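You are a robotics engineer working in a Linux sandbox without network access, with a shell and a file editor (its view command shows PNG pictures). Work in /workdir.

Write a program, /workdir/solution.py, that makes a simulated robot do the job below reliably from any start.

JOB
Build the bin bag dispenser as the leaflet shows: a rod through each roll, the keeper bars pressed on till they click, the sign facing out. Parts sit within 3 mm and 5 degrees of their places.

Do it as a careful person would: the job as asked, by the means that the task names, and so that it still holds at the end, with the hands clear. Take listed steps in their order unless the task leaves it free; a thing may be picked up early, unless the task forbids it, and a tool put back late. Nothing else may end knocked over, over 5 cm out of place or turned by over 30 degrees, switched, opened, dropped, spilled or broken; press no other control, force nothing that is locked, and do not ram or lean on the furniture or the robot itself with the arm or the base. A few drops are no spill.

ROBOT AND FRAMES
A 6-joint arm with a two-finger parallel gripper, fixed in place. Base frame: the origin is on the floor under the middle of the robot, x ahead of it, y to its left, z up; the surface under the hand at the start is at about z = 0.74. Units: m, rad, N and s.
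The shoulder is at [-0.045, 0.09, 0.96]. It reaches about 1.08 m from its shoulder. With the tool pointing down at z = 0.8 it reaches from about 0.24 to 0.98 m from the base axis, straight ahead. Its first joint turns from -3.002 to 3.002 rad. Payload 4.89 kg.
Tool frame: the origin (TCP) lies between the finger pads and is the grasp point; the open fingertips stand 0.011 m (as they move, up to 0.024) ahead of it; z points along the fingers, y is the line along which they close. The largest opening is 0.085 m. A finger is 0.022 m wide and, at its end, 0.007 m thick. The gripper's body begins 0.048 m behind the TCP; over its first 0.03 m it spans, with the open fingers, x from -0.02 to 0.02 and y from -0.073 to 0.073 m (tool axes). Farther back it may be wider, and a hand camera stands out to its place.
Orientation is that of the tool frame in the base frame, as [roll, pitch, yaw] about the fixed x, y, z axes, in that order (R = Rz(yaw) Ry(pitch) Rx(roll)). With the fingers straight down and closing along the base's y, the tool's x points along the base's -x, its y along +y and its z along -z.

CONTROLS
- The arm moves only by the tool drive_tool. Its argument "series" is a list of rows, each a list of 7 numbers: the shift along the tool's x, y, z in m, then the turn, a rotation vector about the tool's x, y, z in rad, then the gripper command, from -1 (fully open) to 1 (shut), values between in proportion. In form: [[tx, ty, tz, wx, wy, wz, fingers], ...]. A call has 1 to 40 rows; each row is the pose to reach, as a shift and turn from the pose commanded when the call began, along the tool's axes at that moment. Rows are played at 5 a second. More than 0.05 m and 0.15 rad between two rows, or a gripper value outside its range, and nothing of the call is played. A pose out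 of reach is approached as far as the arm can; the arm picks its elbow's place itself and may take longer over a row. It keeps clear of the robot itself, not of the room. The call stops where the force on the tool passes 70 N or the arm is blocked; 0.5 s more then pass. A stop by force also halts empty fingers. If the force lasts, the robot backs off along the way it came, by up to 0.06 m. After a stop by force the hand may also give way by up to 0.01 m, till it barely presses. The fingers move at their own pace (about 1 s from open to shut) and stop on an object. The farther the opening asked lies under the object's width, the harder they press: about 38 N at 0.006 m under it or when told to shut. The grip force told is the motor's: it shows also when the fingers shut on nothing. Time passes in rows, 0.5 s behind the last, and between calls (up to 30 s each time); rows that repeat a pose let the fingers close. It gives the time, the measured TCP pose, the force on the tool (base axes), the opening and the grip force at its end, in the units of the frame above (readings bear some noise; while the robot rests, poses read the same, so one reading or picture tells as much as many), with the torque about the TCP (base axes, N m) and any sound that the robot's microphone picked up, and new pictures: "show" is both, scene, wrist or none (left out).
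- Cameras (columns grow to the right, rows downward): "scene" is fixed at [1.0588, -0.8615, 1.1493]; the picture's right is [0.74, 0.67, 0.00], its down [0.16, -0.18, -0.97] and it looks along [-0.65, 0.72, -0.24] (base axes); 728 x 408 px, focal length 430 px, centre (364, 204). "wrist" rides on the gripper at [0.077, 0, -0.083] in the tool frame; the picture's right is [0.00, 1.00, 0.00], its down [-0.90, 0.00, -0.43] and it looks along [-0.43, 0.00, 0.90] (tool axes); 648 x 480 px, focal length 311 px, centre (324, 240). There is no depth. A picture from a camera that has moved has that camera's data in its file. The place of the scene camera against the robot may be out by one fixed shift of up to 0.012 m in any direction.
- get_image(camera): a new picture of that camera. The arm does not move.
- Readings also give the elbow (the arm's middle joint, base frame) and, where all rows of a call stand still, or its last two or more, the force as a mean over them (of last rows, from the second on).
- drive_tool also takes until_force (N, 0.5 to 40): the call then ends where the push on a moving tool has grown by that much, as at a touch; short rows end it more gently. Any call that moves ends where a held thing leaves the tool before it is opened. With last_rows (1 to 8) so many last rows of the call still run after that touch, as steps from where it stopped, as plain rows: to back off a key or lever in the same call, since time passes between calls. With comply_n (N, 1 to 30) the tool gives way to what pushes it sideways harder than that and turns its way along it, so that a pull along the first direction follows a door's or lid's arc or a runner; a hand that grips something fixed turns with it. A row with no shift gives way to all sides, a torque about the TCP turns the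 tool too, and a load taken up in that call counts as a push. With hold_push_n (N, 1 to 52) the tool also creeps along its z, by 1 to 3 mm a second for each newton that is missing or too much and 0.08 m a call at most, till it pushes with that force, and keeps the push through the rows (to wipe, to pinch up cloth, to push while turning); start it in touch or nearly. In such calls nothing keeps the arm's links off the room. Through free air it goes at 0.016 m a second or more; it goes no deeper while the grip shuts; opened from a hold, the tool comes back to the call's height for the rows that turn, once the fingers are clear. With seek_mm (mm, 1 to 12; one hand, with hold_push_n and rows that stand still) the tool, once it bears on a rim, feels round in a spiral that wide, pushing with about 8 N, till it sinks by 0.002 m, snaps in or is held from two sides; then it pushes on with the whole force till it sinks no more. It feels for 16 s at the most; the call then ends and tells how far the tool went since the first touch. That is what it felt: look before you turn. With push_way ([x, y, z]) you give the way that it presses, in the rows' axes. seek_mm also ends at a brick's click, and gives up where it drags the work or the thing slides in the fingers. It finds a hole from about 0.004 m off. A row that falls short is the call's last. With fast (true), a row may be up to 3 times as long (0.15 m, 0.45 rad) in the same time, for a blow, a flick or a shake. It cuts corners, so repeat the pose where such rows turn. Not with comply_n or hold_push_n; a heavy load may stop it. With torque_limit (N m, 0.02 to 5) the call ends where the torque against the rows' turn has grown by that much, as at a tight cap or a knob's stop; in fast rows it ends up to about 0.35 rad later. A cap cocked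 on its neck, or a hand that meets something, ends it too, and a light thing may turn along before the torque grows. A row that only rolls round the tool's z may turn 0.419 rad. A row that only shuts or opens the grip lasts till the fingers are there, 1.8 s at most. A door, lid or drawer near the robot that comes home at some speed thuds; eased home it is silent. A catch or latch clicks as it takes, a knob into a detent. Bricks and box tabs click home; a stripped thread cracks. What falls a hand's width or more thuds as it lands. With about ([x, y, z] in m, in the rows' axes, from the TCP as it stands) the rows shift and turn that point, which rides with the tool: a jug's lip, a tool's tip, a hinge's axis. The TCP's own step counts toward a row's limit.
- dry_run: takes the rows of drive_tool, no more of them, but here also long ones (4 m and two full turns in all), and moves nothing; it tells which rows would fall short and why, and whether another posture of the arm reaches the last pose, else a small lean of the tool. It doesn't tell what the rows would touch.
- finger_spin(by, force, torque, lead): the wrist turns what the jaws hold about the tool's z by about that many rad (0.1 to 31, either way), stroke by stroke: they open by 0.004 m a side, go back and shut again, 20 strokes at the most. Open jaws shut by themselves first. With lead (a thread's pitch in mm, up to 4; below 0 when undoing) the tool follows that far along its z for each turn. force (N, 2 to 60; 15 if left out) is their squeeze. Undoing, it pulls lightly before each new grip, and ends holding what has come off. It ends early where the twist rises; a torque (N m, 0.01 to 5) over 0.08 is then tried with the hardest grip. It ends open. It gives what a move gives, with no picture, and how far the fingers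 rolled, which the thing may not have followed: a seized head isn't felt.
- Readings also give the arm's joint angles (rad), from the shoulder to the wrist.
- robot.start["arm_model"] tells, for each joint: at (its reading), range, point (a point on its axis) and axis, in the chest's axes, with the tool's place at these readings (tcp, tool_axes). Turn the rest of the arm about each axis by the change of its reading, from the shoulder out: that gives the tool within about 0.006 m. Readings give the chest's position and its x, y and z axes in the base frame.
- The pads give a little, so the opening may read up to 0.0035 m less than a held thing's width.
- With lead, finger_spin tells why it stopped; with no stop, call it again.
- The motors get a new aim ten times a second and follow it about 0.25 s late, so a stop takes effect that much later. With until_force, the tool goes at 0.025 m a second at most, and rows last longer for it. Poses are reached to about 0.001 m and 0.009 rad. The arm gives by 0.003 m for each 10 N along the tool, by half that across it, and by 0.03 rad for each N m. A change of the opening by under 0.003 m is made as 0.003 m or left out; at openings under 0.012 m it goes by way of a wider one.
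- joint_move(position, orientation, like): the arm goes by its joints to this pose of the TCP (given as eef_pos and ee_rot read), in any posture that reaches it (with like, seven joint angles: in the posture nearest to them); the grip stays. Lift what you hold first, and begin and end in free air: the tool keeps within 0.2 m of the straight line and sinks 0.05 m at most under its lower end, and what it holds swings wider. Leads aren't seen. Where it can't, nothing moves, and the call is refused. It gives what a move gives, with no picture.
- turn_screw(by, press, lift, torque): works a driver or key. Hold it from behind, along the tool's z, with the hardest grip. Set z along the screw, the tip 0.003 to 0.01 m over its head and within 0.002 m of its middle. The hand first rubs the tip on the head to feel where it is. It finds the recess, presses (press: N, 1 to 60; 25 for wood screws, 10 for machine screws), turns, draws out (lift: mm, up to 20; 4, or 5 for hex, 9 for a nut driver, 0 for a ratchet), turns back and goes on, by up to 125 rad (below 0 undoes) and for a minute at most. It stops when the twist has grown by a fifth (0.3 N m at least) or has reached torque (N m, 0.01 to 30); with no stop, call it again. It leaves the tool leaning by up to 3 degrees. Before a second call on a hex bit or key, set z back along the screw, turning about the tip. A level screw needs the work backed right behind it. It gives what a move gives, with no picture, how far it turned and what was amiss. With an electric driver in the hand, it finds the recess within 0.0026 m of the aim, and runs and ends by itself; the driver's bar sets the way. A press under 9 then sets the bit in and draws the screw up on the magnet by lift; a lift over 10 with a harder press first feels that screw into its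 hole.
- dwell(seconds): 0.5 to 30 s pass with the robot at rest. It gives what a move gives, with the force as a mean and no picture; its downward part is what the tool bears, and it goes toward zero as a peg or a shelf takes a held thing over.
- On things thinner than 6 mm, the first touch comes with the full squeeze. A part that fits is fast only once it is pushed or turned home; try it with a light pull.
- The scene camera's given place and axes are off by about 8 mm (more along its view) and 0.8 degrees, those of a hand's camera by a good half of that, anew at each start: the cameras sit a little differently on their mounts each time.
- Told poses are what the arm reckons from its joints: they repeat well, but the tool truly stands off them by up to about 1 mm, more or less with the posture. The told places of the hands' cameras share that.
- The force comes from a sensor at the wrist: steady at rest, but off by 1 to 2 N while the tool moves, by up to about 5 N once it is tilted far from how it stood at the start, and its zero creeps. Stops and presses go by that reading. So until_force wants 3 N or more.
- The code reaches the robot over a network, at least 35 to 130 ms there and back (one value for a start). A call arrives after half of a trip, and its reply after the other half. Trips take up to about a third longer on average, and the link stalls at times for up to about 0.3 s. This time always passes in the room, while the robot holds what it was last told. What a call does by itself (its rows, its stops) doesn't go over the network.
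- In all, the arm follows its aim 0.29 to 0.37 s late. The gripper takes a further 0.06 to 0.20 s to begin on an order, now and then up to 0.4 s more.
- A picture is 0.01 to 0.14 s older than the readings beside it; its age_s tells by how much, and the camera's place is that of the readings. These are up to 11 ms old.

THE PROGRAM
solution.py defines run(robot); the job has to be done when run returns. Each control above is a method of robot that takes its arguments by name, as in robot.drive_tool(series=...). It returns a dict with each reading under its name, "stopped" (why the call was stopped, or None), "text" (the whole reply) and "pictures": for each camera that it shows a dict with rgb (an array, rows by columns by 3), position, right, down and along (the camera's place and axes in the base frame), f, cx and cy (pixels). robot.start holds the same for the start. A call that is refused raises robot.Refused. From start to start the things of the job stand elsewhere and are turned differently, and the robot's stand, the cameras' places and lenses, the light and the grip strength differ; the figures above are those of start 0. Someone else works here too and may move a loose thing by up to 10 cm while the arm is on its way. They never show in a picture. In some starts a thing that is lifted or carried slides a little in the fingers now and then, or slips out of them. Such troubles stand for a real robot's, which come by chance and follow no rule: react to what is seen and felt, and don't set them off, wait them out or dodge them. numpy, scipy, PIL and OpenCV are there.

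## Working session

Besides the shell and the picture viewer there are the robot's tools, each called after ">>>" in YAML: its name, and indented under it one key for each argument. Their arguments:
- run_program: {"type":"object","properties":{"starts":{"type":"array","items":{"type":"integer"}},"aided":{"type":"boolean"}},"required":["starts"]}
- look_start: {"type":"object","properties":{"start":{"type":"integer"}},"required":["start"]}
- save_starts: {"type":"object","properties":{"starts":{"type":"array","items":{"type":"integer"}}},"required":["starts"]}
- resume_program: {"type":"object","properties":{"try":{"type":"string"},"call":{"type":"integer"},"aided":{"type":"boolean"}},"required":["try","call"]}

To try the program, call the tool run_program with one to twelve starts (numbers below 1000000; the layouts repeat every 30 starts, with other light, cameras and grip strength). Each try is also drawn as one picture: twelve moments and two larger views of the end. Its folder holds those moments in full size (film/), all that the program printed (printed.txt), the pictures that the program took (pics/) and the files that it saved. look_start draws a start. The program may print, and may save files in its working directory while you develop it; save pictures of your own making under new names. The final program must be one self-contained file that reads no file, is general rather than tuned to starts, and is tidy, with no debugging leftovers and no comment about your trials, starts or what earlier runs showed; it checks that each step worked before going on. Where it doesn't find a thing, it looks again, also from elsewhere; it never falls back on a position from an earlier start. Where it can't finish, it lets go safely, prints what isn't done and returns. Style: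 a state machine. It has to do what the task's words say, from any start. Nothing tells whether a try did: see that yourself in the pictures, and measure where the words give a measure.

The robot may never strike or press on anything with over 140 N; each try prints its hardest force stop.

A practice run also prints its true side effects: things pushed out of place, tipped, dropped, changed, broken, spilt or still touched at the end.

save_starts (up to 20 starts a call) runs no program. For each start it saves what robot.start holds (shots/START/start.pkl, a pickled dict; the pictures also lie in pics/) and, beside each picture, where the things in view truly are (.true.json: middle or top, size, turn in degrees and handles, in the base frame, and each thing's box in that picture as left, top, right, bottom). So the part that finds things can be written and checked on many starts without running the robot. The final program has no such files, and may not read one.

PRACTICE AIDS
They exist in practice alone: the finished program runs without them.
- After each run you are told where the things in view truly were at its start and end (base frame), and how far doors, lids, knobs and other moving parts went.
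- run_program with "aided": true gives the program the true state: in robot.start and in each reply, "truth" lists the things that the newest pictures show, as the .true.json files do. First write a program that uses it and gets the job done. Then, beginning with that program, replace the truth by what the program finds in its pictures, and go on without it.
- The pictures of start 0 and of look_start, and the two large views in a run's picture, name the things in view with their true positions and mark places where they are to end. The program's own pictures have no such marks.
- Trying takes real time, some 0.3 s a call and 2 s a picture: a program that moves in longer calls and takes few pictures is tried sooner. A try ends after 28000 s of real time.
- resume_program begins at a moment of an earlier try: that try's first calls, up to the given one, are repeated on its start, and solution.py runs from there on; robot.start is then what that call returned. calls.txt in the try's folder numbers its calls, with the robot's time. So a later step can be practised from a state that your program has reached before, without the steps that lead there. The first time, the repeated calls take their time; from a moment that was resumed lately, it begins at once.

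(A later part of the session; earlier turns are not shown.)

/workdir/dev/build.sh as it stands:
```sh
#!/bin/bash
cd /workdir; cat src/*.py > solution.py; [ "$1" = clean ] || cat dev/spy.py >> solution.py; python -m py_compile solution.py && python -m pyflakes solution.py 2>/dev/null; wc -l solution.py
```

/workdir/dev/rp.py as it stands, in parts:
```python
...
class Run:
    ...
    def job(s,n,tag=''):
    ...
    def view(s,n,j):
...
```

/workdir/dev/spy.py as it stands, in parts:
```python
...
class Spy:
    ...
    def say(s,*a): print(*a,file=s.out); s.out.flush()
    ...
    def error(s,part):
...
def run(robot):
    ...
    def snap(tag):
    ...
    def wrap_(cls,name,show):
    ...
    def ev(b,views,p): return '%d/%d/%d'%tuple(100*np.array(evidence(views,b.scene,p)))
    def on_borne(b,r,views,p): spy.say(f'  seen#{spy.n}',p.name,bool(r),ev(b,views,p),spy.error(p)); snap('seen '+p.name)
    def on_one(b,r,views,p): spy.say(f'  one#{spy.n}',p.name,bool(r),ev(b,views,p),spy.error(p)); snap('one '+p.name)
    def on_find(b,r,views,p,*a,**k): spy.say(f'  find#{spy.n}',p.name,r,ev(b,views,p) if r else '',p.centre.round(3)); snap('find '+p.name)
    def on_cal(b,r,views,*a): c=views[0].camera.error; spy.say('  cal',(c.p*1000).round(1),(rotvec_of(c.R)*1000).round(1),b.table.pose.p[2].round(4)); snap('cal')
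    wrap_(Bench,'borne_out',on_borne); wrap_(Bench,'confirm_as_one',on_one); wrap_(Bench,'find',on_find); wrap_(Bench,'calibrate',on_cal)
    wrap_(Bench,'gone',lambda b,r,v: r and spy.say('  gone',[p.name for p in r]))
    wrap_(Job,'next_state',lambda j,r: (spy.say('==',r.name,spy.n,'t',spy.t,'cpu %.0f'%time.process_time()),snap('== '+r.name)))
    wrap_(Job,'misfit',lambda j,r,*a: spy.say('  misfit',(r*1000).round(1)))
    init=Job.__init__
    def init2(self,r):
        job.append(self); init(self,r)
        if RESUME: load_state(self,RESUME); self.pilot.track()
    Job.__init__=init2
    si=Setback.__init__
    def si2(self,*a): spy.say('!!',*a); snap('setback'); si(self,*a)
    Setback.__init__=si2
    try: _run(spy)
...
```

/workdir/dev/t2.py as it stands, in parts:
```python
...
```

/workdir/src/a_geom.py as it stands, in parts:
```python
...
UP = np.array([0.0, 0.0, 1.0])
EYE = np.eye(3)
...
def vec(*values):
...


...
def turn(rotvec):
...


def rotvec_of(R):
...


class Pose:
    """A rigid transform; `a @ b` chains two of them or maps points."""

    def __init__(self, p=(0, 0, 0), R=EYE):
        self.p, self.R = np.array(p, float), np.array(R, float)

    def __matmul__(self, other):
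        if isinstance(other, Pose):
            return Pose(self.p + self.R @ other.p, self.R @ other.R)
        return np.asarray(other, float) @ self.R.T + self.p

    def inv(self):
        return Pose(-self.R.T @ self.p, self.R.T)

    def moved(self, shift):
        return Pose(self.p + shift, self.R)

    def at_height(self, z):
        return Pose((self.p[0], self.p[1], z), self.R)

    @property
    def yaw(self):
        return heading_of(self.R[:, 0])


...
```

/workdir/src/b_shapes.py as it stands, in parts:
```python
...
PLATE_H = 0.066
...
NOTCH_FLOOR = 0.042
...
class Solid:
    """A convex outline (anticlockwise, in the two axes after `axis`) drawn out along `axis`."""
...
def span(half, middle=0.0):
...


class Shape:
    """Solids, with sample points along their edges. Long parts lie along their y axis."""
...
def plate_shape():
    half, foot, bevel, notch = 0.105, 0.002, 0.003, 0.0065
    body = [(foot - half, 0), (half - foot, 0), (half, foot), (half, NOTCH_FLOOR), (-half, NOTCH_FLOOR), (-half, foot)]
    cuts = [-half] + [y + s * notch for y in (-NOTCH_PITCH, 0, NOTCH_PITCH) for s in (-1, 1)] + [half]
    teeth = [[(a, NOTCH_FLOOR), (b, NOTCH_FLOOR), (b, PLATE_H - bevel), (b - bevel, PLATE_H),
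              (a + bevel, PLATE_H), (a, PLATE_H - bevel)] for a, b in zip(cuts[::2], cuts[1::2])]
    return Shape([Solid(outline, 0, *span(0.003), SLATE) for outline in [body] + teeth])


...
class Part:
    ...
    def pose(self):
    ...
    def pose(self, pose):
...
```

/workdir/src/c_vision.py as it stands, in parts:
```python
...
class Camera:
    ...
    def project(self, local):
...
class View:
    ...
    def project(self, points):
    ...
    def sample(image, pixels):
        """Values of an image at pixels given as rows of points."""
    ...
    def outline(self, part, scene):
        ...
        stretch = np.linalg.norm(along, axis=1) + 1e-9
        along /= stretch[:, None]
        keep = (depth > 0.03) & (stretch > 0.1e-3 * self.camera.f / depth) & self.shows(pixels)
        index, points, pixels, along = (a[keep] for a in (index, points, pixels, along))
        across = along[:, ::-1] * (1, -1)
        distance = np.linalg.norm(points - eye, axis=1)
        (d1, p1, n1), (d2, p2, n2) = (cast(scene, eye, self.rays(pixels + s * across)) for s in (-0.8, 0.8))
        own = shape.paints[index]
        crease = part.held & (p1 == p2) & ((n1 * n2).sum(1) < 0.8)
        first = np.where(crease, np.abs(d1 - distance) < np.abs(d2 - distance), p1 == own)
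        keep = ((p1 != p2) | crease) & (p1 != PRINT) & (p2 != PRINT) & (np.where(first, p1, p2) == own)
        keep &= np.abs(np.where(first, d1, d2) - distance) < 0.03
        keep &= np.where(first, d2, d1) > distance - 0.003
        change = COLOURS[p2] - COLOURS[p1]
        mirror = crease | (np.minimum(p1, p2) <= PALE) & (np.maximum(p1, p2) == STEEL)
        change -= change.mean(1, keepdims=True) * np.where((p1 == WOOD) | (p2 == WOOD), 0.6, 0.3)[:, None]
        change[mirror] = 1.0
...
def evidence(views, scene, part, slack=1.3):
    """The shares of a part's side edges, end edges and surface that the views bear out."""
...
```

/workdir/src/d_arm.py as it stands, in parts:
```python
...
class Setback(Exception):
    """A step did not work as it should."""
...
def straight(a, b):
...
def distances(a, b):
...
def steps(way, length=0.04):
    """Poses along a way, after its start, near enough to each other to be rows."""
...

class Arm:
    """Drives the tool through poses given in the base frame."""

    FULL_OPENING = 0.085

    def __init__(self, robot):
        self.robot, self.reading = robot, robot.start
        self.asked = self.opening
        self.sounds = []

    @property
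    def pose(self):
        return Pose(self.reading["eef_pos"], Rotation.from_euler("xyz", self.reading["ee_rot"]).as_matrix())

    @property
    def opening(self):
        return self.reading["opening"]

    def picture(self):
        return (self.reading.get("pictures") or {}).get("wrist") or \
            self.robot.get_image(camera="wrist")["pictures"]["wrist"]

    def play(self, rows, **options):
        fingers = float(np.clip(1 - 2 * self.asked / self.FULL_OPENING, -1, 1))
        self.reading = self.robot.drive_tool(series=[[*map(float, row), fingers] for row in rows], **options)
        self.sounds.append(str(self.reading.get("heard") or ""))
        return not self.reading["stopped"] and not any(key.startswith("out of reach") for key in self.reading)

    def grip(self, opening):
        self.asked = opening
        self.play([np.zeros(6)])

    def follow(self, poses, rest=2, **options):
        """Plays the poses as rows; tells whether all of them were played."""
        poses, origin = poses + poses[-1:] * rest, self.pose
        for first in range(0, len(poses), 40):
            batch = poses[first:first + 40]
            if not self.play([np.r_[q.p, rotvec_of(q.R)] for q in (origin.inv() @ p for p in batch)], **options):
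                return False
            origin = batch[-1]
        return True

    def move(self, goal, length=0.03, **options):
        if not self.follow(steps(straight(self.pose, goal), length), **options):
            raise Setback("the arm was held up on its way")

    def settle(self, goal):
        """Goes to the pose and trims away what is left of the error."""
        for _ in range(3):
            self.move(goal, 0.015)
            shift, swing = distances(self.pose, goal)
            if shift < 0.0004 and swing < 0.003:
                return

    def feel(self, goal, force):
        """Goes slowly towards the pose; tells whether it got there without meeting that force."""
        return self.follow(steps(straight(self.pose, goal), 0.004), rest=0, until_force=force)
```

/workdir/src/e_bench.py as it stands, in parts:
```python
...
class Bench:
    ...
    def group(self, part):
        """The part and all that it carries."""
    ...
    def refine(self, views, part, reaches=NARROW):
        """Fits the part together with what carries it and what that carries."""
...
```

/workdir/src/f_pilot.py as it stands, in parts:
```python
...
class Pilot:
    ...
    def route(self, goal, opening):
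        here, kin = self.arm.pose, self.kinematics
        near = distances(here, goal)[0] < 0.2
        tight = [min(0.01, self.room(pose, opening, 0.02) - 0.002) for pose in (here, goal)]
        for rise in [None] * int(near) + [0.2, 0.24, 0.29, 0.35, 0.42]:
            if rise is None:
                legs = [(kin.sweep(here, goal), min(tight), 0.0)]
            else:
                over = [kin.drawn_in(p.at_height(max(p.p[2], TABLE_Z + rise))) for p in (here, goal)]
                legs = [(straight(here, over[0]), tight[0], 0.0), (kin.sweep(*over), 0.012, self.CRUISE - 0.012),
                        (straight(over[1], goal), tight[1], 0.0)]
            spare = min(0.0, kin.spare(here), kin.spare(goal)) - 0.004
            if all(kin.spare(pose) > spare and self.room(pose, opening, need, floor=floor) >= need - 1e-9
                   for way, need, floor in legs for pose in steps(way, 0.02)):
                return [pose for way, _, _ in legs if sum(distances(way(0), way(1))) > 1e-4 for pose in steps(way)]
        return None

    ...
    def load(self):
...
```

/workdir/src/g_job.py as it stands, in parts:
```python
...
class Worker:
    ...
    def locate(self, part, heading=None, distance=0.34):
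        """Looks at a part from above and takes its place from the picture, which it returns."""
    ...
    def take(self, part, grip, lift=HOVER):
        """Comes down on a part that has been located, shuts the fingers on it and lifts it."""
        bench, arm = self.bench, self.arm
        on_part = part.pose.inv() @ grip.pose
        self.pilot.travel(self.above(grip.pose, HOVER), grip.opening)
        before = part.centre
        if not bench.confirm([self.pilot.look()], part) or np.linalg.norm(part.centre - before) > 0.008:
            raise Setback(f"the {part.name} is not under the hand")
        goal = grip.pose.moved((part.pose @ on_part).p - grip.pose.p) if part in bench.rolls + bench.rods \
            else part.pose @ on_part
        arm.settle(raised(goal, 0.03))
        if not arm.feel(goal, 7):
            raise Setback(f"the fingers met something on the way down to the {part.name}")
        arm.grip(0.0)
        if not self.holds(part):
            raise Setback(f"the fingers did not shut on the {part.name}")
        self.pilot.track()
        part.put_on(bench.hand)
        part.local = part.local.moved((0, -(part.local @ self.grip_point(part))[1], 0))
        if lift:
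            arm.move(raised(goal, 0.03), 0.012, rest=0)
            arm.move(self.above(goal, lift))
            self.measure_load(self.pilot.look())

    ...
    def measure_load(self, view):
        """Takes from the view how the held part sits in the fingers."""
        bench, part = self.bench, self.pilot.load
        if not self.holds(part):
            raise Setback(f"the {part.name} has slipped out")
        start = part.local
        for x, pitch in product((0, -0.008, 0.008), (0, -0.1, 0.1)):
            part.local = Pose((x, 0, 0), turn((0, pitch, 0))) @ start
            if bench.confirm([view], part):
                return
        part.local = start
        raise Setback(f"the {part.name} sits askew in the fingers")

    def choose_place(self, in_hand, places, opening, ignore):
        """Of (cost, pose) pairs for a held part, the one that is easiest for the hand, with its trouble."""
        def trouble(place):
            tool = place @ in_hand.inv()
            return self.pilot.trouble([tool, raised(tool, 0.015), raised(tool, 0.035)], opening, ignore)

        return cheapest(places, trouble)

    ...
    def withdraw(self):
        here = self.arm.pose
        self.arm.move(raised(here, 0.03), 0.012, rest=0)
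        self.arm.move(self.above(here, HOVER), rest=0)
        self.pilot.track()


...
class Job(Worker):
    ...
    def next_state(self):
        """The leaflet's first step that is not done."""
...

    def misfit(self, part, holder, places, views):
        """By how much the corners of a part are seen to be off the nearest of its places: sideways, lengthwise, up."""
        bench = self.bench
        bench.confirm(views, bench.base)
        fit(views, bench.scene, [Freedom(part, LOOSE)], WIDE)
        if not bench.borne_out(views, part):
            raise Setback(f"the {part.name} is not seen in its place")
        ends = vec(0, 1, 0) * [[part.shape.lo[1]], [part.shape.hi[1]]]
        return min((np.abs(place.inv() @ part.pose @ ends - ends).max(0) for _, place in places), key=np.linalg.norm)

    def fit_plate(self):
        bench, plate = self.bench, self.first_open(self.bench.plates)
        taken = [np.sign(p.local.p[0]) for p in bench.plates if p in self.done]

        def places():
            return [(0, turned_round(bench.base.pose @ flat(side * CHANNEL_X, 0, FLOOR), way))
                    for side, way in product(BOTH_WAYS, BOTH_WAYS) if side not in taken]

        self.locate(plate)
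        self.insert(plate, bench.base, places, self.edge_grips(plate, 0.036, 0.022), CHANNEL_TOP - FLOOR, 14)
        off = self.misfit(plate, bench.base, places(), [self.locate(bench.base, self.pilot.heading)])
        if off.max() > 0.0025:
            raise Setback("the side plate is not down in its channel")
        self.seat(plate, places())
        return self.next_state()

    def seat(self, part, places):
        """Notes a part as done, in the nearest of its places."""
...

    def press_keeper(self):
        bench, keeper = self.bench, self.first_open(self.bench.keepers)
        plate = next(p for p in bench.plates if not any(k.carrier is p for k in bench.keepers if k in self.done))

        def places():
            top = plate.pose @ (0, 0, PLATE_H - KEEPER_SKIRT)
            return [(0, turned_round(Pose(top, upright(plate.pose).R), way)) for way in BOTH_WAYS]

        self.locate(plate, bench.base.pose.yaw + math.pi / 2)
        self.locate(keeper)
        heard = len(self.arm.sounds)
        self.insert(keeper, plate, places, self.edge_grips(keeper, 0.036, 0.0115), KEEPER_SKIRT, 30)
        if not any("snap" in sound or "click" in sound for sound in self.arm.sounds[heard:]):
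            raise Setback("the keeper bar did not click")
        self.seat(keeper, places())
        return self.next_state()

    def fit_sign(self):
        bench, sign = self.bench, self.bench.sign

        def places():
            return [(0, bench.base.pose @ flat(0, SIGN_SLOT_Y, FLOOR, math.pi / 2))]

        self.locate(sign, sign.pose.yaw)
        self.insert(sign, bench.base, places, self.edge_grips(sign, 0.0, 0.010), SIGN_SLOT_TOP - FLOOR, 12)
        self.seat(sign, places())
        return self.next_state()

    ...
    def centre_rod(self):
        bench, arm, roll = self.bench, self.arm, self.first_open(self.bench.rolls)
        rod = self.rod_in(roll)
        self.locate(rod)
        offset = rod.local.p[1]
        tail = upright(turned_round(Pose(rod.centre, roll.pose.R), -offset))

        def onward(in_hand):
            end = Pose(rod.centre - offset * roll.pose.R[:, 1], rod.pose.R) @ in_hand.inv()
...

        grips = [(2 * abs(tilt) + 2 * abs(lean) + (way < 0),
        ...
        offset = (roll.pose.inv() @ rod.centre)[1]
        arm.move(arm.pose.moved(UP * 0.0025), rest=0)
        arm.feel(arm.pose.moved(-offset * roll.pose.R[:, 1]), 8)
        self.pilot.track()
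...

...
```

View /workdir/v/a.png

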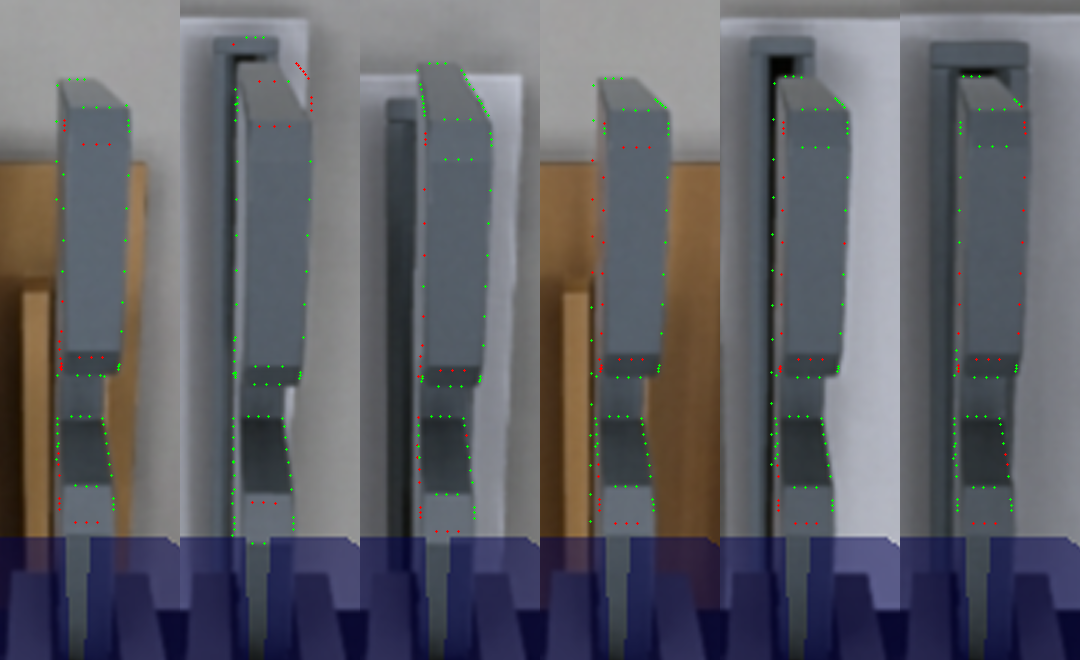

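```bash
cd /workdir; cat > dev/t3.py <<'E'
exec(open('dev/rp.py').read())
from scipy.signal import find_peaks
r=Run(10)
for n in (28,53,36,61,63,65):
    j=r.job(n); v=r.view(n,j); p=j.pilot.load
    if p is None: p=j.bench.plates[0 if n==28 else 1]
    else:
        p.local=r.job(36 if n<50 else 61).pilot.load.local; j.bench.refine([v],p)
    eye=p.pose.inv()@v.pose.p; s=np.sign(eye[1])
    ys=np.arange(0.112,0.03,-0.0001)*s
    pts=np.column_stack([np.full(len(ys),-0.0005*np.sign(eye[0])*-1),ys,np.full(len(ys),PLATE_H)])
    px=v.project(p.pose@pts)[0]
    prof=sum(v.sample(v.rgb,(px+(d,0))[None])[0].mean(1) for d in (-1,0,1))
    g=np.abs(np.gradient(cv2.GaussianBlur(prof,(0,0),1.5).ravel()))
    k,_=find_peaks(g,height=0.003,distance=6)
    print(n,'eye',(eye*1000).round(1),[(round(abs(ys[i])*1000,1),int(g[i]*1000)) for i in k])
E
python dev/t3.py | sed 's/np.float64//g'
```

```text
28 eye [   5.5 -111.7  216.1] [((109.8), 5), ((106.9), 45), ((104.9), 57), ((102.0), 12), ((96.6), 4), ((84.4), 3), ((83.5), 3), ((82.5), 47), ((78.7), 5), ((75.2), 4), ((74.4), 6), ((72.9), 4), ((71.8), 42), ((69.3), 8), ((66.7), 59), ((64.2), 3), ((62.1), 4)]
53 eye [   5.3 -111.6  216. ] [((111.7), 5), ((109.7), 8), ((109.0), 6), ((106.9), 49), ((105.2), 70), ((101.9), 14), ((98.9), 3), ((93.3), 3), ((82.4), 59), ((79.3), 11), ((75.3), 5), ((73.8), 6), ((72.8), 3), ((71.8), 58), ((69.2), 8), ((66.8), 85), ((65.2), 3), ((61.5), 8), ((36.1), 3)]
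36 eye [   4.7 -111.1  157. ] [((109.6), 3), ((109.0), 3), ((107.6), 108), ((106.4), 8), ((105.2), 68), ((104.4), 3), ((103.3), 5), ((102.5), 3), ((101.9), 5), ((96.8), 4), ((95.0), 4), ((90.8), 3), ((89.1), 3), ((87.6), 5), ((84.6), 3), ((83.0), 4), ((82.2), 109), ((80.7), 4), ((79.6), 35), ((78.4), 3), ((77.2), 8), ((75.9), 10), ((75.3), 17), ((74.6), 87), ((73.7), 12), ((73.0), 9), ((70.8), 4), ((69.8), 4), ((68.1), 3), ((67.0), 117), ((64.5), 4), ((62.0), 6), ((61.0), 71), ((60.1), 3), ((59.4), 5), ((58.0), 3), ((56.5), 4), ((53.6), 7), ((51.9), 5), ((49.0), 11), ((48.2), 13), ((46.4), 15), ((43.8), 31), ((42.2), 6), ((40.3), 6), ((37.3), 5), ((35.3), 4), ((32.5), 3)]
61 eye [   5.5 -111.8  157. ] [((111.7), 4), ((109.7), 3), ((109.0), 6), ((107.9), 131), ((106.7), 9), ((105.2), 50), ((103.8), 3), ((103.0), 4), ((102.1), 6), ((99.2), 3), ((96.2), 3), ((95.4), 3), ((93.0), 3), ((91.8), 3), ((91.2), 4), ((89.7), 3), ((82.1), 89), ((80.5), 6), ((79.5), 43), ((77.3), 11), ((75.9), 9), ((74.8), 56), ((73.9), 4), ((73.0), 8), ((71.7), 9), ((69.2), 5), ((68.6), 3), ((67.1), 118), ((61.0), 60), ((59.9), 4), ((57.2), 3), ((55.8), 3), ((52.3), 5), ((51.2), 8), ((49.1), 6), ((47.9), 12), ((46.2), 14), ((44.0), 25), ((39.5), 5), ((36.7), 3), ((34.3), 3)]
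63 eye [   5.2 -112.1  156.6] [((111.1), 127), ((110.0), 37), ((108.9), 7), ((108.0), 13), ((106.8), 6), ((105.2), 42), ((103.9), 3), ((103.0), 6), ((102.0), 18), ((100.7), 3), ((98.8), 3), ((98.1), 6), ((95.0), 3), ((82.1), 75), ((80.6), 4), ((79.6), 37), ((77.8), 9), ((76.3), 13), ((74.9), 53), ((74.1), 7), ((73.1), 8), ((71.5), 3), ((67.1), 104), ((65.3), 4), ((64.4), 3), ((62.4), 6), ((61.0), 36), ((59.6), 6), ((57.8), 3), ((54.2), 7), ((52.4), 6), ((50.4), 5), ((47.9), 12), ((46.0), 13), ((43.9), 38), ((40.8), 5), ((36.3), 3), ((34.9), 4)]
65 eye [   5.2 -112.1  156.5] [((110.9), 145), ((109.6), 3), ((108.7), 202), ((107.9), 279), ((107.1), 14), ((105.1), 59), ((103.8), 3), ((102.9), 3), ((102.0), 26), ((101.1), 3), ((98.6), 3), ((94.6), 4), ((93.9), 3), ((92.9), 3), ((91.3), 3), ((88.5), 3), ((85.1), 4), ((84.2), 3), ((82.1), 68), ((80.9), 6), ((79.6), 47), ((78.8), 3), ((77.4), 13), ((76.0), 10), ((74.9), 54), ((74.1), 7), ((73.1), 8), ((70.9), 3), ((68.2), 5), ((67.1), 97), ((64.2), 3), ((62.5), 5), ((61.1), 29), ((59.6), 8), ((57.7), 4), ((55.7), 3), ((54.0), 5), ((52.0), 6), ((50.7), 6), ((50.0), 8), ((47.9), 12), ((46.1), 12), ((45.2), 13), ((43.9), 37), ((42.2), 4), ((39.4), 3), ((38.5), 3)]
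```

```bash
cd /workdir; cat > dev/ed.py <<'E'
def sub(f,a,b,c=1):
    f={'a':'src/a_geom.py','b':'src/b_shapes.py','c':'src/c_vision.py','d':'src/d_arm.py','e':'src/e_bench.py','f':'src/f_pilot.py','g':'src/g_job.py','h':'src/h_job.py'}.get(f,f)
    s=open(f).read(); assert s.count(a)>=1,(f,a); open(f,'w').write(s.replace(a,b) if c==0 else s.replace(a,b,c))
def cut(f,a,b,new):
    f={'a':'src/a_geom.py','b':'src/b_shapes.py','c':'src/c_vision.py','d':'src/d_arm.py','e':'src/e_bench.py','f':'src/f_pilot.py','g':'src/g_job.py','h':'src/h_job.py'}.get(f,f)
    s=open(f).read(); i=s.index(a); k=s.index(b,i+1) if b else len(s); open(f,'w').write(s[:i]+new+s[k:])
E
python - <<'E'
exec(open('dev/ed.py').read())
cut('b','    teeth = [[','    return Shape([Solid(outline, 0, *span(0.003)','''    widths = [bevel] + [0.004] * 6 + [bevel]
    teeth = [[(a, NOTCH_FLOOR), (b, NOTCH_FLOOR), (b, PLATE_H - bevel), (b - wb, PLATE_H), (a + wa, PLATE_H),
              (a, PLATE_H - bevel)] for a, b, wa, wb in zip(cuts[::2], cuts[1::2], widths[::2], widths[1::2])]
''')
sub('c',"crease = part.held & (p1 == p2) & ((n1 * n2).sum(1) < 0.8)","crease = part.held & (p1 == p2) & ((n1 * n2).sum(1) < 0.85) & (np.abs(along[:, 0]) > 0.9)")
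E
python dev/t2.py | sed 's/np.float64//g'
```

```text
36 ((1.85), 0, 0, [-36.0, -0.5, 35.6], -0.2) 0.7
     ((1.85), 0, 0, [-36.0, -0.5, 35.6], -0.2)
     ((1.85), 0, -0.06, [-36.0, -0.6, 35.5], -0.2)
     ((1.85), 0, 0.06, [-36.0, -0.5, 35.7], -0.2)
     ((0.63), 0.006, 0.06, [-27.6, -0.6, 41.3], 4.4)
38 ((1.77), 0, 0, [-35.0, -0.0, 38.9], 2.9) 0.6
     ((1.77), 0, 0, [-35.0, -0.0, 38.9], 2.9)
     ((1.77), 0, 0.06, [-35.0, -0.0, 38.9], 2.9)
     ((1.56), 0, -0.06, [-35.7, 0.0, 38.9], 2.0)
     ((0.7), -0.006, 0.06, [-37.8, -0.0, 35.5], 4.0)
40 ((1.9), 0, 0, [-35.0, -0.5, 38.5], 2.7) 0.3
     ((1.94), 0, -0.06, [-35.1, -0.5, 38.5], 2.6)
     ((1.9), 0, 0, [-35.0, -0.5, 38.5], 2.7)
     ((1.9), 0, 0.06, [-35.0, -0.5, 38.5], 2.8)
     ((0.78), 0.003, 0.06, [-28.5, -0.9, 39.0], 6.4)
61 ((1.67), 0, 0, [-36.0, -0.7, 36.0], -0.1) 0.4
     ((1.69), 0, -0.06, [-36.0, -0.7, 35.9], -0.2)
     ((1.68), 0, 0.06, [-36.0, -0.7, 36.1], -0.1)
     ((1.67), 0, 0, [-36.0, -0.7, 36.0], -0.1)
     ((0.73), -0.006, 0.06, [-38.0, -0.3, 40.1], 4.9)
63 ((1.87), 0, 0, [-35.6, -0.5, 36.4], -0.0) 0.3
     ((1.95), 0, -0.06, [-35.7, -0.5, 36.3], -0.1)
     ((1.87), 0, 0, [-35.6, -0.5, 36.4], -0.0)
     ((1.87), 0, 0.06, [-35.7, -0.5, 36.4], 0.0)
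     ((0.82), -0.006, -0.06, [-39.8, -0.4, 32.9], -0.9)
65 ((1.85), 0, 0, [-35.9, -0.3, 35.8], -0.1) 0.3
     ((1.85), 0, 0, [-35.9, -0.3, 35.8], -0.1)
     ((1.85), 0, -0.06, [-35.9, -0.3, 35.8], -0.1)
     ((1.85), 0, 0.06, [-35.9, -0.3, 35.8], -0.1)
     ((0.9), -0.006, 0.06, [-37.9, -0.2, 39.7], 4.8)
```

```bash
cd /workdir; python - <<'E'
exec(open('dev/ed.py').read())
cut('d','class Arm:',None,'''class Arm:
    """Drives the tool through poses given in the base frame; `aim` is the pose that was last commanded."""

    FULL_OPENING = 0.085

    def __init__(self, robot):
        self.robot, self.reading = robot, robot.start
        self.aim, self.asked = self.pose, self.opening
        self.sounds = []

    @property
    def pose(self):
        return Pose(self.reading["eef_pos"], Rotation.from_euler("xyz", self.reading["ee_rot"]).as_matrix())

    @property
    def opening(self):
        return self.reading["opening"]

    @property
    def force(self):
        return vec(*self.reading["ft_force"])

    def picture(self):
        return (self.reading.get("pictures") or {}).get("wrist") or \\
            self.robot.get_image(camera="wrist")["pictures"]["wrist"]

    def play(self, poses, **options):
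        """One call; tells whether all of its rows were played."""
        fingers = float(np.clip(1 - 2 * self.asked / self.FULL_OPENING, -1, 1))
        rows = [[*q.p.tolist(), *rotvec_of(q.R).tolist(), fingers] for q in (self.aim.inv() @ p for p in poses)]
        self.reading = self.robot.drive_tool(series=rows, **options)
        self.sounds.append(str(self.reading.get("heard") or ""))
        arrived = not self.reading["stopped"] and not any(key.startswith("out of reach") for key in self.reading)
        if arrived:
            self.aim = straight(poses[-1], self.pose)(0.25 if np.linalg.norm(self.force) < 3 else 0.0)
        else:
            line = [straight(a, b)(s) for a, b in zip([self.aim] + poses, poses) for s in np.linspace(0, 1, 21)]
            self.aim = min(line, key=lambda pose: np.dot(distances(pose, self.pose), (1, 0.05)))
            if distances(self.aim, self.pose)[0] > 0.005:
                self.aim = self.pose
        return arrived

    def grip(self, opening):
        self.asked = opening
        self.play([self.aim])

    def follow(self, poses, rest=2, **options):
        poses = poses + poses[-1:] * rest
        return all(self.play(poses[first:first + 40], **options) for first in range(0, len(poses), 40))

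    def move(self, goal, length=0.02, **options):
        if not self.follow(steps(straight(self.aim, goal), length), **options):
            raise Setback("the arm was held up on its way")

    def feel(self, goal, force):
        """Goes slowly towards the pose; tells whether it got there without meeting that force."""
        return self.follow(steps(straight(self.aim, goal), 0.004), rest=0, until_force=force)
''')
sub('f',"here, kin = self.arm.pose, self.kinematics","here, kin = self.arm.aim, self.kinematics")
sub('g',"arm.settle(","arm.move(",0)
sub('g',"here = self.arm.pose\n","here = self.arm.aim\n")
sub('g',"arm.move(arm.pose.moved(UP * 0.0025), rest=0)\n        arm.feel(arm.pose.moved(","arm.move(arm.aim.moved(UP * 0.0025), rest=0)\n        arm.feel(arm.aim.moved(")
cut('g',"        start = part.local\n","    def choose_place",'''        group, best = bench.group(part), (0.0, None)
        before = [p.local for p in group]
        for x, pitch in product((0, -0.003, 0.003, -0.007, 0.007, -0.012, 0.012), (0, -0.06, 0.06, -0.15, 0.15)):
            for p, local in zip(group, before):
                p.local = local
            part.local = Pose((x, 0, 0), turn((0, pitch, 0))) @ part.local
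            bench.refine([view], part)
            seen, (shift, swing) = evidence([view], bench.scene, part), distances(Pose(), part.local @ before[0].inv())
            merit = seen.sides + seen.ends - 15 * shift - swing
            if merit > best[0] and seen.colour > 0.5:
                best = merit, [p.local for p in group]
            if best[0] > 1.6:
                break
        for p, local in zip(group, best[1] if best[0] > 0.8 else before):
            p.local = local
        if best[0] <= 0.8:
            raise Setback(f"the {part.name} sits askew in the fingers")

''')
cut('g',"    def misfit(","    def fit_plate",'''    def seated(self, part, places, view):
        """Tells whether the view shows the part in the nearest of its places; if so, notes it as done."""
        seen = part.pose
        part.pose = min((place for _, place in places), key=lambda place: sum(distances(place, seen)))
        proof = evidence([view], self.bench.scene, part, slack=2.0)
        if distances(seen, part.pose)[0] < 0.002 and proof.sides > 0.6 and proof.ends > 0.4 and proof.colour > 0.6:
            self.done.add(part)
        return part in self.done

''')
cut('g',"        off = self.misfit(","    def press_keeper",'''        view = self.locate(plate, self.pilot.heading)
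        if not self.seated(plate, places(), view):
            raise Setback("the side plate is not down in its channel")
        return self.next_state()

''')
sub('g',"        self.seat(keeper, places())\n","""        view = self.locate(keeper, self.pilot.heading)
        if not self.seated(keeper, places(), view):
            raise Setback("the keeper bar is not down on its plate")
""")
sub('g',"        self.seat(sign, places())\n","""        view = self.locate(sign, bench.base.pose.yaw + math.pi / 2)
        if not self.seated(sign, places(), view):
            raise Setback("the sign is not down in its slot")
""")
f='dev/spy.py'
sub(f,"""    wrap_(Job,'misfit',lambda j,r,*a: spy.say('  misfit',(r*1000).round(1)))
""","""    wrap_(Job,'seated',lambda j,r,p,pl,v: (spy.say('  seated',r,'%d/%d/%d'%tuple(100*np.array(evidence([v],j.bench.scene,p,2.0))),spy.error(p)),snap('seated')))
    def on_load(j,r,v):
        p=j.pilot.load; spy.say(f'  load#{spy.n}',p.name,ev(j.bench,[v],p),(p.local@p.shape.middle*1000).round(1).tolist(),'pitch %.1f'%math.degrees(math.asin(p.local.R[2,1])),'slope %.1f'%math.degrees(math.asin(p.pose.R[2,1])),spy.error(p)); snap('load')
    wrap_(Job,'measure_load',on_load)
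""")
E
dev/build.sh
```

```text
1690 solution.py
```

>>> run_program:
  starts: [0]
  aided: true

```text
start 0: the program ran to its end; ended at 135 s after 72 calls; force stops 0; side effects: none; picture: runs/011_start0/film.png
truly, at the start (base frame, m): dispenser base middle [0.403, 0.422, 0.752], turned 129.0 degrees; side plate middle [0.505, 0.29, 0.779], turned -49.0 degrees; side plate middle [0.534, 0.256, 0.779], turned -49.0 degrees; rod middle [0.188, 0.595, 0.76], turned -29.0 degrees; black bag roll middle [0.171, 0.773, 0.822], turned -11.0 degrees; rod middle [0.222, 0.575, 0.76], turned -29.0 degrees; green bag roll middle [0.318, 0.759, 0.822], turned 0.0 degrees; rod middle [0.257, 0.556, 0.76], turned -29.0 degrees; blue bag roll middle [0.079, 0.623, 0.822], turned 114.0 degrees; colour sign middle [0.564, 0.222, 0.764], turned -139.0 degrees; keeper bar middle [0.603, 0.188, 0.748], turned -44.0 degrees; keeper bar middle [0.804, 0.287, 0.748], turned -56.0 degrees; rod rest middle [0.224, 0.575, 0.751], turned 61.0 degrees; dispenser leaflet middle [0.668, 0.59, 0.873], turned -46.0 degrees
truly, at the end (base frame, m): dispenser base middle [0.403, 0.422, 0.752], turned 129.0 degrees; side plate middle [0.336, 0.49, 0.781], turned -51.0 degrees; side plate middle [0.454, 0.341, 0.781], turned -51.0 degrees; rod middle [0.188, 0.595, 0.76], turned -29.0 degrees; black bag roll middle [0.171, 0.773, 0.822], turned -11.0 degrees; rod middle [0.222, 0.575, 0.76], turned -29.0 degrees; green bag roll middle [0.318, 0.759, 0.822], turned 0.0 degrees; blue bag roll middle [0.079, 0.623, 0.822], turned 114.0 degrees; colour sign middle [0.564, 0.222, 0.764], turned -139.0 degrees; keeper bar middle [0.603, 0.188, 0.748], turned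 -44.0 degrees; keeper bar middle [0.804, 0.287, 0.748], turned -56.0 degrees; plate rack middle [0.534, 0.256, 0.75], turned -49.0 degrees; dispenser leaflet middle [0.668, 0.59, 0.873], turned -46.0 degrees
Setback while trying to stand a side plate in its channel: the side plate is not where it was
done: ['side plate']
```

```bash
cd /workdir; sed -n '/== PLATE/,$p' runs/011_start0/log.txt | grep -v '^    \.[0-9]* t=[0-9.]* [0-9]*r  ' | cut -c1-170; python dev/rp.py 11 66 70
```

```text
== PLATE 24 t 39.7 cpu 39
  seen#26 plate rack True 90/83/90 err [1.0, 1.5, 0.7] tilt 0
  seen#26 side plate True 89/100/92 err [0.7, 1.0, 0.7] tilt 0
  seen#28 side plate True 97/100/92 err [0.7, 1.2, 0.7] tilt 0
    .30 t=80.8 8r 7 [0.4796, 0.2671, 0.815] F[-0.1, 1.0, 0.7] o=0.0216
  load#34 side plate 81/86/82 [-35.2, -0.2, 35.4] pitch -0.0 slope -0.1 err [1.3, 0.7, 0.8] tilt 0
  load#36 side plate 96/88/67 [-35.4, -0.3, 35.4] pitch 0.0 slope -0.0 err [0.7, 1.1, 1.0] tilt 0
  one#36 base True 88/100/98 err [-0.6, -0.7, 0.7] tilt 0
  load#38 side plate 100/91/94 [-35.6, -0.3, 35.7] pitch 0.1 slope -0.1 err [0.8, 2.2, -0.1] tilt 0
  one#38 base True 100/100/97 err [-0.6, -0.9, 0.7] tilt 0
    .40 t=95.1 8r 14 [0.3094, 0.4682, 0.8168] F[-0.7, 0.4, 3.3] o=0.0061 STOP stopped in row 8: the force on the tool changed by as much a
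  seen#45 base True 87/97/99 err [-1.0, -1.1, 0.7] tilt 0
  seen#45 side plate True 100/100/84 err [0.8, 1.1, 0.6] tilt 0
  seated True 100/100/84 err [1.0, 0.6, 0.7] tilt 0
== PLATE 45 t 100.7 cpu 40
  seen#47 plate rack True 100/100/92 err [1.3, 1.4, 0.7] tilt 0
  seen#47 side plate True 100/100/88 err [1.4, 1.2, 0.7] tilt 0
  seen#49 side plate True 98/100/96 err [1.0, 1.6, 0.6] tilt 0
    .51 t=110.4 8r 7 [0.5089, 0.2332, 0.815] F[-0.9, 0.7, 1.3] o=0.0224
  load#55 side plate 77/86/78 [-35.2, -0.5, 35.9] pitch 0.3 slope -0.1 err [1.4, 0.9, 0.4] tilt 0
  load#57 side plate 100/94/92 [-35.4, -0.3, 36.0] pitch 0.3 slope -0.2 err [1.0, 0.6, 0.3] tilt 0
  one#57 base True 100/100/98 err [-0.9, -1.0, 0.7] tilt 0
  load#59 side plate 100/91/96 [-35.2, -0.2, 35.3] pitch 0.3 slope 0.0 err [1.0, 1.4, 0.8] tilt 0
  one#59 base True 100/100/95 err [-0.7, -0.8, 0.7] tilt 0
    .61 t=122.7 8r 14 [0.4285, 0.3194, 0.817] F[-0.1, 1.1, 1.2] o=0.0061 STOP stopped in row 8: the force on the tool changed by as much a
  seen#66 base True 100/100/99 err [-0.9, -1.0, 0.7] tilt 0
  seen#66 side plate False 0/0/100 err [0.9, 1.6, 0.3] tilt 0
  seen#66 side plate False 0/0/99 err [0.9, 1.5, 0.2] tilt 0
  seen#68 base True 100/98/97 err [-0.8, -0.7, 0.7] tilt 0
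  seen#68 side plate False 0/0/96 err [0.3, 0.2, -3.6] tilt 0
  seen#68 side plate False 0/0/84 err [0.2, 0.1, -5.0] tilt 0
  seen#70 base True 100/93/99 err [-1.0, -0.7, 0.6] tilt 0
  seen#70 side plate False 0/0/0 err [0.0, 0.0, -1.8] tilt 0
  seen#70 side plate False 0/0/0 err [0.0, 0.0, -0.5] tilt 0
  seen#72 base False 0/0/96 err [-1.0, -0.7, 0.6] tilt 0
  seen#72 base False 0/0/95 err [-0.8, -0.4, 0.6] tilt 0
  find#72 base False  [0.404 0.422 0.753]
!! the side plate is not where it was
```

View /workdir/v/a.png

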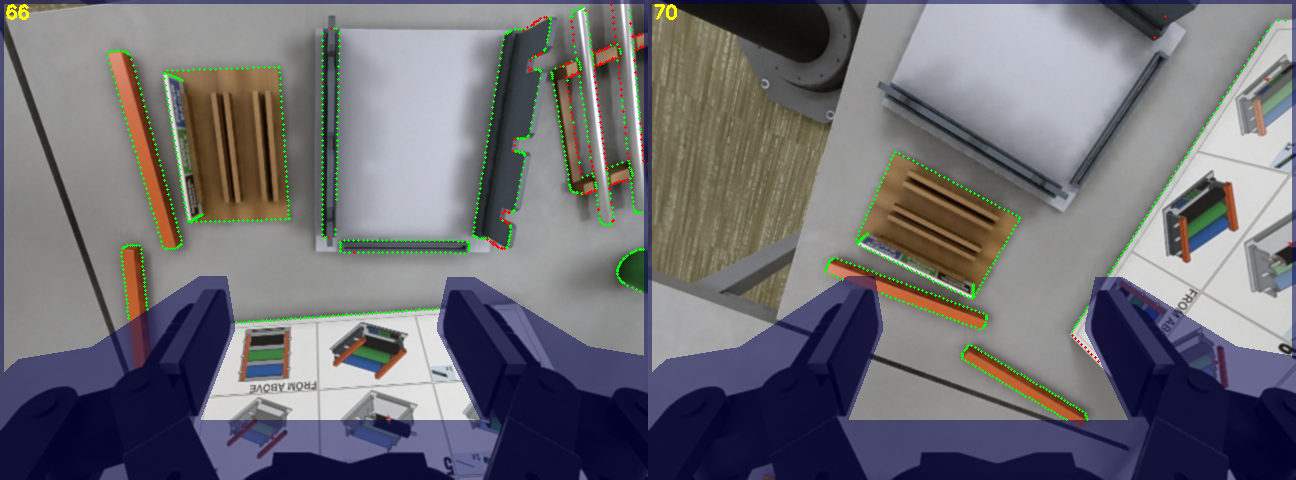

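```bash
cd /workdir; python - <<'E'
exec(open('dev/rp.py').read())
r=Run(11)
for n in (45,59,66,68):
    j=r.job(n); print(n,[float('%.2g'%abs(np.linalg.det(p.local.R)-1)) for p in j.bench.plates+[j.bench.base]])
exec(open('dev/ed.py').read())
sub('a',"            return Pose(self.p + self.R @ other.p, self.R @ other.R)","""            R = self.R @ other.R
            return Pose(self.p + self.R @ other.p, R @ (1.5 * EYE - 0.5 * R.T @ R))""")
sub('a','''`a @ b` chains two of them or maps points."""''','''`a @ b` chains two of them (keeping the axes square) or maps points."""''')
E
cat > dev/lg <<'E'
#!/bin/bash
# dev/lg RUN [from-call] : short log
d=$(ls -d /workdir/runs/$(printf %03d $1)_*); awk -v n=${2:-0} '{ if (match($0,/^    \.[0-9]+/)) c=substr($0,6,RLENGTH-5)+0; if (c>=n) print }' $d/log.txt | grep -vP '^    \.[0-9]* t=[0-9.]* [0-9]*r  .*o=[0-9.]*$' | sed 's/STOP stopped in row \([0-9]*\): the force on the tool changed.*/TOUCH \1/' | cut -c1-170
E
chmod +x dev/lg; dev/build.sh
```

```text
45 [1.3e-08, 1.1e-10, 6.7e-09]
59 [1.3e-08, 0.00043, 1.1e-06]
66 [0.0007, 0.31, 0.00013]
68 [0.014, 1.0, 0.0012]
1691 solution.py
```

>>> run_program:
  starts: [0]
  aided: true

```text
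start 0: the program ran to its end; ended at 85 s after 33 calls; force stops 0; side effects: none; picture: runs/012_start0/film.png
truly, at the start (base frame, m): dispenser base middle [0.403, 0.422, 0.752], turned 129.0 degrees; side plate middle [0.505, 0.29, 0.779], turned -49.0 degrees; side plate middle [0.534, 0.256, 0.779], turned -49.0 degrees; rod middle [0.188, 0.595, 0.76], turned -29.0 degrees; black bag roll middle [0.171, 0.773, 0.822], turned -11.0 degrees; rod middle [0.222, 0.575, 0.76], turned -29.0 degrees; green bag roll middle [0.318, 0.759, 0.822], turned 0.0 degrees; rod middle [0.257, 0.556, 0.76], turned -29.0 degrees; blue bag roll middle [0.079, 0.623, 0.822], turned 114.0 degrees; colour sign middle [0.564, 0.222, 0.764], turned -139.0 degrees; keeper bar middle [0.603, 0.188, 0.748], turned -44.0 degrees; keeper bar middle [0.804, 0.287, 0.748], turned -56.0 degrees; rod rest middle [0.224, 0.575, 0.751], turned 61.0 degrees; dispenser leaflet middle [0.668, 0.59, 0.873], turned -46.0 degrees
truly, at the end (base frame, m): dispenser base middle [0.403, 0.422, 0.752], turned 129.0 degrees; side plate middle [0.496, 0.282, 0.779], turned -49.0 degrees; side plate middle [0.534, 0.256, 0.779], turned -49.0 degrees; rod middle [0.188, 0.595, 0.76], turned -29.0 degrees; black bag roll middle [0.171, 0.773, 0.822], turned -11.0 degrees; rod middle [0.222, 0.575, 0.76], turned -29.0 degrees; green bag roll middle [0.318, 0.759, 0.822], turned 0.0 degrees; rod middle [0.257, 0.556, 0.76], turned -29.0 degrees; blue bag roll middle [0.079, 0.623, 0.822], turned 114.0 degrees; colour sign middle [0.564, 0.222, 0.764], turned -139.0 degrees; keeper bar middle [0.603, 0.188, 0.748], turned -44.0 degrees; keeper bar middle [0.804, 0.287, 0.748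], turned -56.0 degrees; plate rack middle [0.534, 0.256, 0.75], turned -49.0 degrees; dispenser leaflet middle [0.668, 0.59, 0.873], turned -46.0 degrees; rod rest middle [0.224, 0.575, 0.751], turned 61.0 degrees
Setback while trying to stand a side plate in its channel: the arm was held up on its way
done: []
```

```bash
cd /workdir; tail -9 runs/012_start0/log.txt; python - <<'E'
exec(open('dev/rp.py').read())
r=Run(12); print({k:v for k,v in r.rec[33][2].items() if k!='truth'}); print(r.rec[33][1])
E
```

```text
  seen#26 side plate True 89/100/88 err [0.7, 1.1, 0.6] tilt 0
    .27 t=76.5 7r  [0.4788, 0.267, 0.8754] F[0.3, 1.1, 0.5] o=0.0216
  seen#28 side plate True 85/100/98 err [0.6, 1.0, 0.6] tilt 0
    .29 t=78.3 4r  [0.4792, 0.2671, 0.8448] F[-0.7, 0.5, 0.9] o=0.0216
    .30 t=80.5 8r 7 [0.4786, 0.2666, 0.8156] F[-0.5, 0.9, 0.4] o=0.0216
    .31 t=82.0 1r  [0.4786, 0.2666, 0.8156] F[-0.6, 0.8, 0.7] o=0.0061
    .32 t=83.3 3r  [0.4793, 0.2661, 0.8448] F[-0.6, 0.5, -0.1] o=0.0061
    .33 t=84.7 4r  [0.4791, 0.2664, 0.8751] F[0.1, 0.2, 0.2] o=0.0 STOP stopped in row 4: the held thing left the tool; the commande
!! the arm was held up on its way
{'stopped': 'stopped in row 4: the held thing left the tool; the commanded pose is now the measured one', 't': 84.7, 'eef_pos': [0.4791, 0.2664, 0.8751], 'ee_rot': [-3.136, 0.005, -2.428], 'ft_force': [0.1, 0.2, 0.2], 'mean force': [-0.43, 0.38, 0.19], 'wrist_torque': [-0.03, 0.02, 0.01], 'opening': 0.0, 'gripper_force': 31.1, 'joint angles': [0.295, 0.197, 0.0, 2.1, 2.304, 1.573, -0.419], 'elbow': [0.1379, 0.0309, 1.3772], "joints allow a turn about the tool's z of": [3.491, -2.618], 'chest position': [0.0, -0.0001, 0.9601], 'chest axes': [[1.0, 0.0, 0.0], [0.0, 1.0, 0.0], [0.0, 0.0, 1.0]], 'stopped in row 4': 'the held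 thing left the tool; the commanded pose is now the measured one'}
{'series': [[-2.2941588981861827e-06, 8.905610905106387e-05, -0.015035051964714108, 0.0003400736976520603, -0.00037526637205548784, 5.839819191051577e-05, 1.0], [-4.588317796261343e-06, 0.00017811221810212774, -0.030070103929428216, 0.0006801473953041206, -0.0007505327441109758, 0.0001167963838209377, 1.0], [-4.588317796261343e-06, 0.00017811221810212774, -0.030070103929428216, 0.0006801473953041206, -0.0007505327441109758, 0.0001167963838209377, 1.0], [-4.588317796261343e-06, 0.00017811221810212774, -0.030070103929428216, 0.0006801473953041206, -0.0007505327441109758, 0.0001167963838209377, 1.0]]}
```

>>> run_program:
  starts: [1,5]
  aided: true

```text
start 1: the program ran to its end; ended at 112 s after 56 calls; force stops 0; side effects: bd cheek0 is still touched; picture: runs/013_start1/film.png
truly, at the start (base frame, m): dispenser base middle [0.573, 0.537, 0.752], turned -49.0 degrees; side plate middle [0.68, 0.407, 0.779], turned -37.0 degrees; side plate middle [0.716, 0.38, 0.779], turned -37.0 degrees; rod middle [0.314, 0.68, 0.76], turned -44.0 degrees; black bag roll middle [0.314, 0.803, 0.822], turned 112.0 degrees; rod middle [0.342, 0.652, 0.76], turned -44.0 degrees; green bag roll middle [0.468, 0.777, 0.822], turned 82.0 degrees; rod middle [0.371, 0.624, 0.76], turned -44.0 degrees; blue bag roll middle [0.211, 0.688, 0.822], turned -38.0 degrees; colour sign middle [0.753, 0.353, 0.764], turned -127.0 degrees; keeper bar middle [0.774, 0.286, 0.748], turned -45.0 degrees; keeper bar middle [0.811, 0.233, 0.748], turned -29.0 degrees; plate rack middle [0.716, 0.38, 0.75], turned -37.0 degrees
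truly, at the end (base frame, m): dispenser base middle [0.574, 0.537, 0.752], turned -48.0 degrees; side plate middle [0.647, 0.475, 0.806], turned -48.0 degrees; side plate middle [0.716, 0.38, 0.779], turned -37.0 degrees; rod middle [0.314, 0.68, 0.76], turned -44.0 degrees; black bag roll middle [0.314, 0.803, 0.822], turned 112.0 degrees; rod middle [0.342, 0.652, 0.76], turned -44.0 degrees; green bag roll middle [0.468, 0.777, 0.822], turned 82.0 degrees; rod middle [0.371, 0.624, 0.76], turned -44.0 degrees; blue bag roll middle [0.211, 0.688, 0.822], turned -38.0 degrees; colour sign middle [0.753, 0.353, 0.764], turned -127.0 degrees; keeper bar middle [0.774, 0.286, 0.748], turned -45.0 degrees; keeper bar middle [0.811, 0.233, 0.748], turned -29.0 degrees; plate rack middle [0.716, 0.38, 0.75], turned -37.0 degrees; dispenser leaflet middle [0.734, 0.732, 0.873], turned -46.0 degrees; rod rest middle [0.343, 0.651, 0.751], turned 46.0 degrees
Setback while trying to stand a side plate in its channel: the side plate does not go home
done: []

start 5: the program ran to its end; ended at 80 s after 28 calls; force stops 0; side effects: none; picture: runs/013_start5/film.png
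truly, at the start (base frame, m): dispenser base middle [0.564, 0.43, 0.752], turned -43.0 degrees; side plate middle [0.668, 0.322, 0.779], turned -45.0 degrees; side plate middle [0.7, 0.29, 0.779], turned -45.0 degrees; rod middle [0.368, 0.63, 0.76], turned -33.0 degrees; black bag roll middle [0.254, 0.512, 0.822], turned -140.0 degrees; rod middle [0.402, 0.609, 0.76], turned -33.0 degrees; green bag roll middle [0.496, 0.802, 0.822], turned 87.0 degrees; rod middle [0.436, 0.587, 0.76], turned -33.0 degrees; blue bag roll middle [0.257, 0.698, 0.822], turned -73.0 degrees; colour sign middle [0.732, 0.258, 0.764], turned -135.0 degrees; keeper bar middle [0.781, 0.208, 0.748], turned -48.0 degrees; keeper bar middle [0.841, 0.124, 0.748], turned -75.0 degrees; slide clicker middle [0.124, 0.76, 0.749], turned -49.0 degrees; travel mouse middle [0.039, 0.81, 0.754], turned -40.0 degrees; notepad middle [0.219, 0.849, 0.75], turned -35.0 degrees; rod rest middle [0.403, 0.608, 0.751], turned 57.0 degrees
truly, at the end (base frame, m): dispenser base middle [0.564, 0.43, 0.752], turned -43.0 degrees; side plate middle [0.668, 0.322, 0.779], turned -45.0 degrees; side plate middle [0.7, 0.29, 0.779], turned -45.0 degrees; rod middle [0.368, 0.63, 0.76], turned -33.0 degrees; black bag roll middle [0.254, 0.512, 0.822], turned -140.0 degrees; rod middle [0.402, 0.609, 0.76], turned -33.0 degrees; green bag roll middle [0.496, 0.802, 0.822], turned 87.0 degrees; rod middle [0.436, 0.587, 0.76], turned -33.0 degrees; blue bag roll middle [0.257, 0.698, 0.822], turned -73.0 degrees; colour sign middle [0.732, 0.258, 0.764], turned -135.0 degrees; keeper bar middle [0.781, 0.208, 0.748], turned -48.0 degrees; keeper bar middle [0.841, 0.124, 0.748], turned -75.0 degrees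; plate rack middle [0.7, 0.29, 0.75], turned -45.0 degrees; dispenser leaflet middle [0.744, 0.627, 0.873], turned -50.0 degrees; rod rest middle [0.403, 0.608, 0.751], turned 57.0 degrees
Setback while trying to stand a side plate in its channel: the side plate is not under the hand
done: []
```

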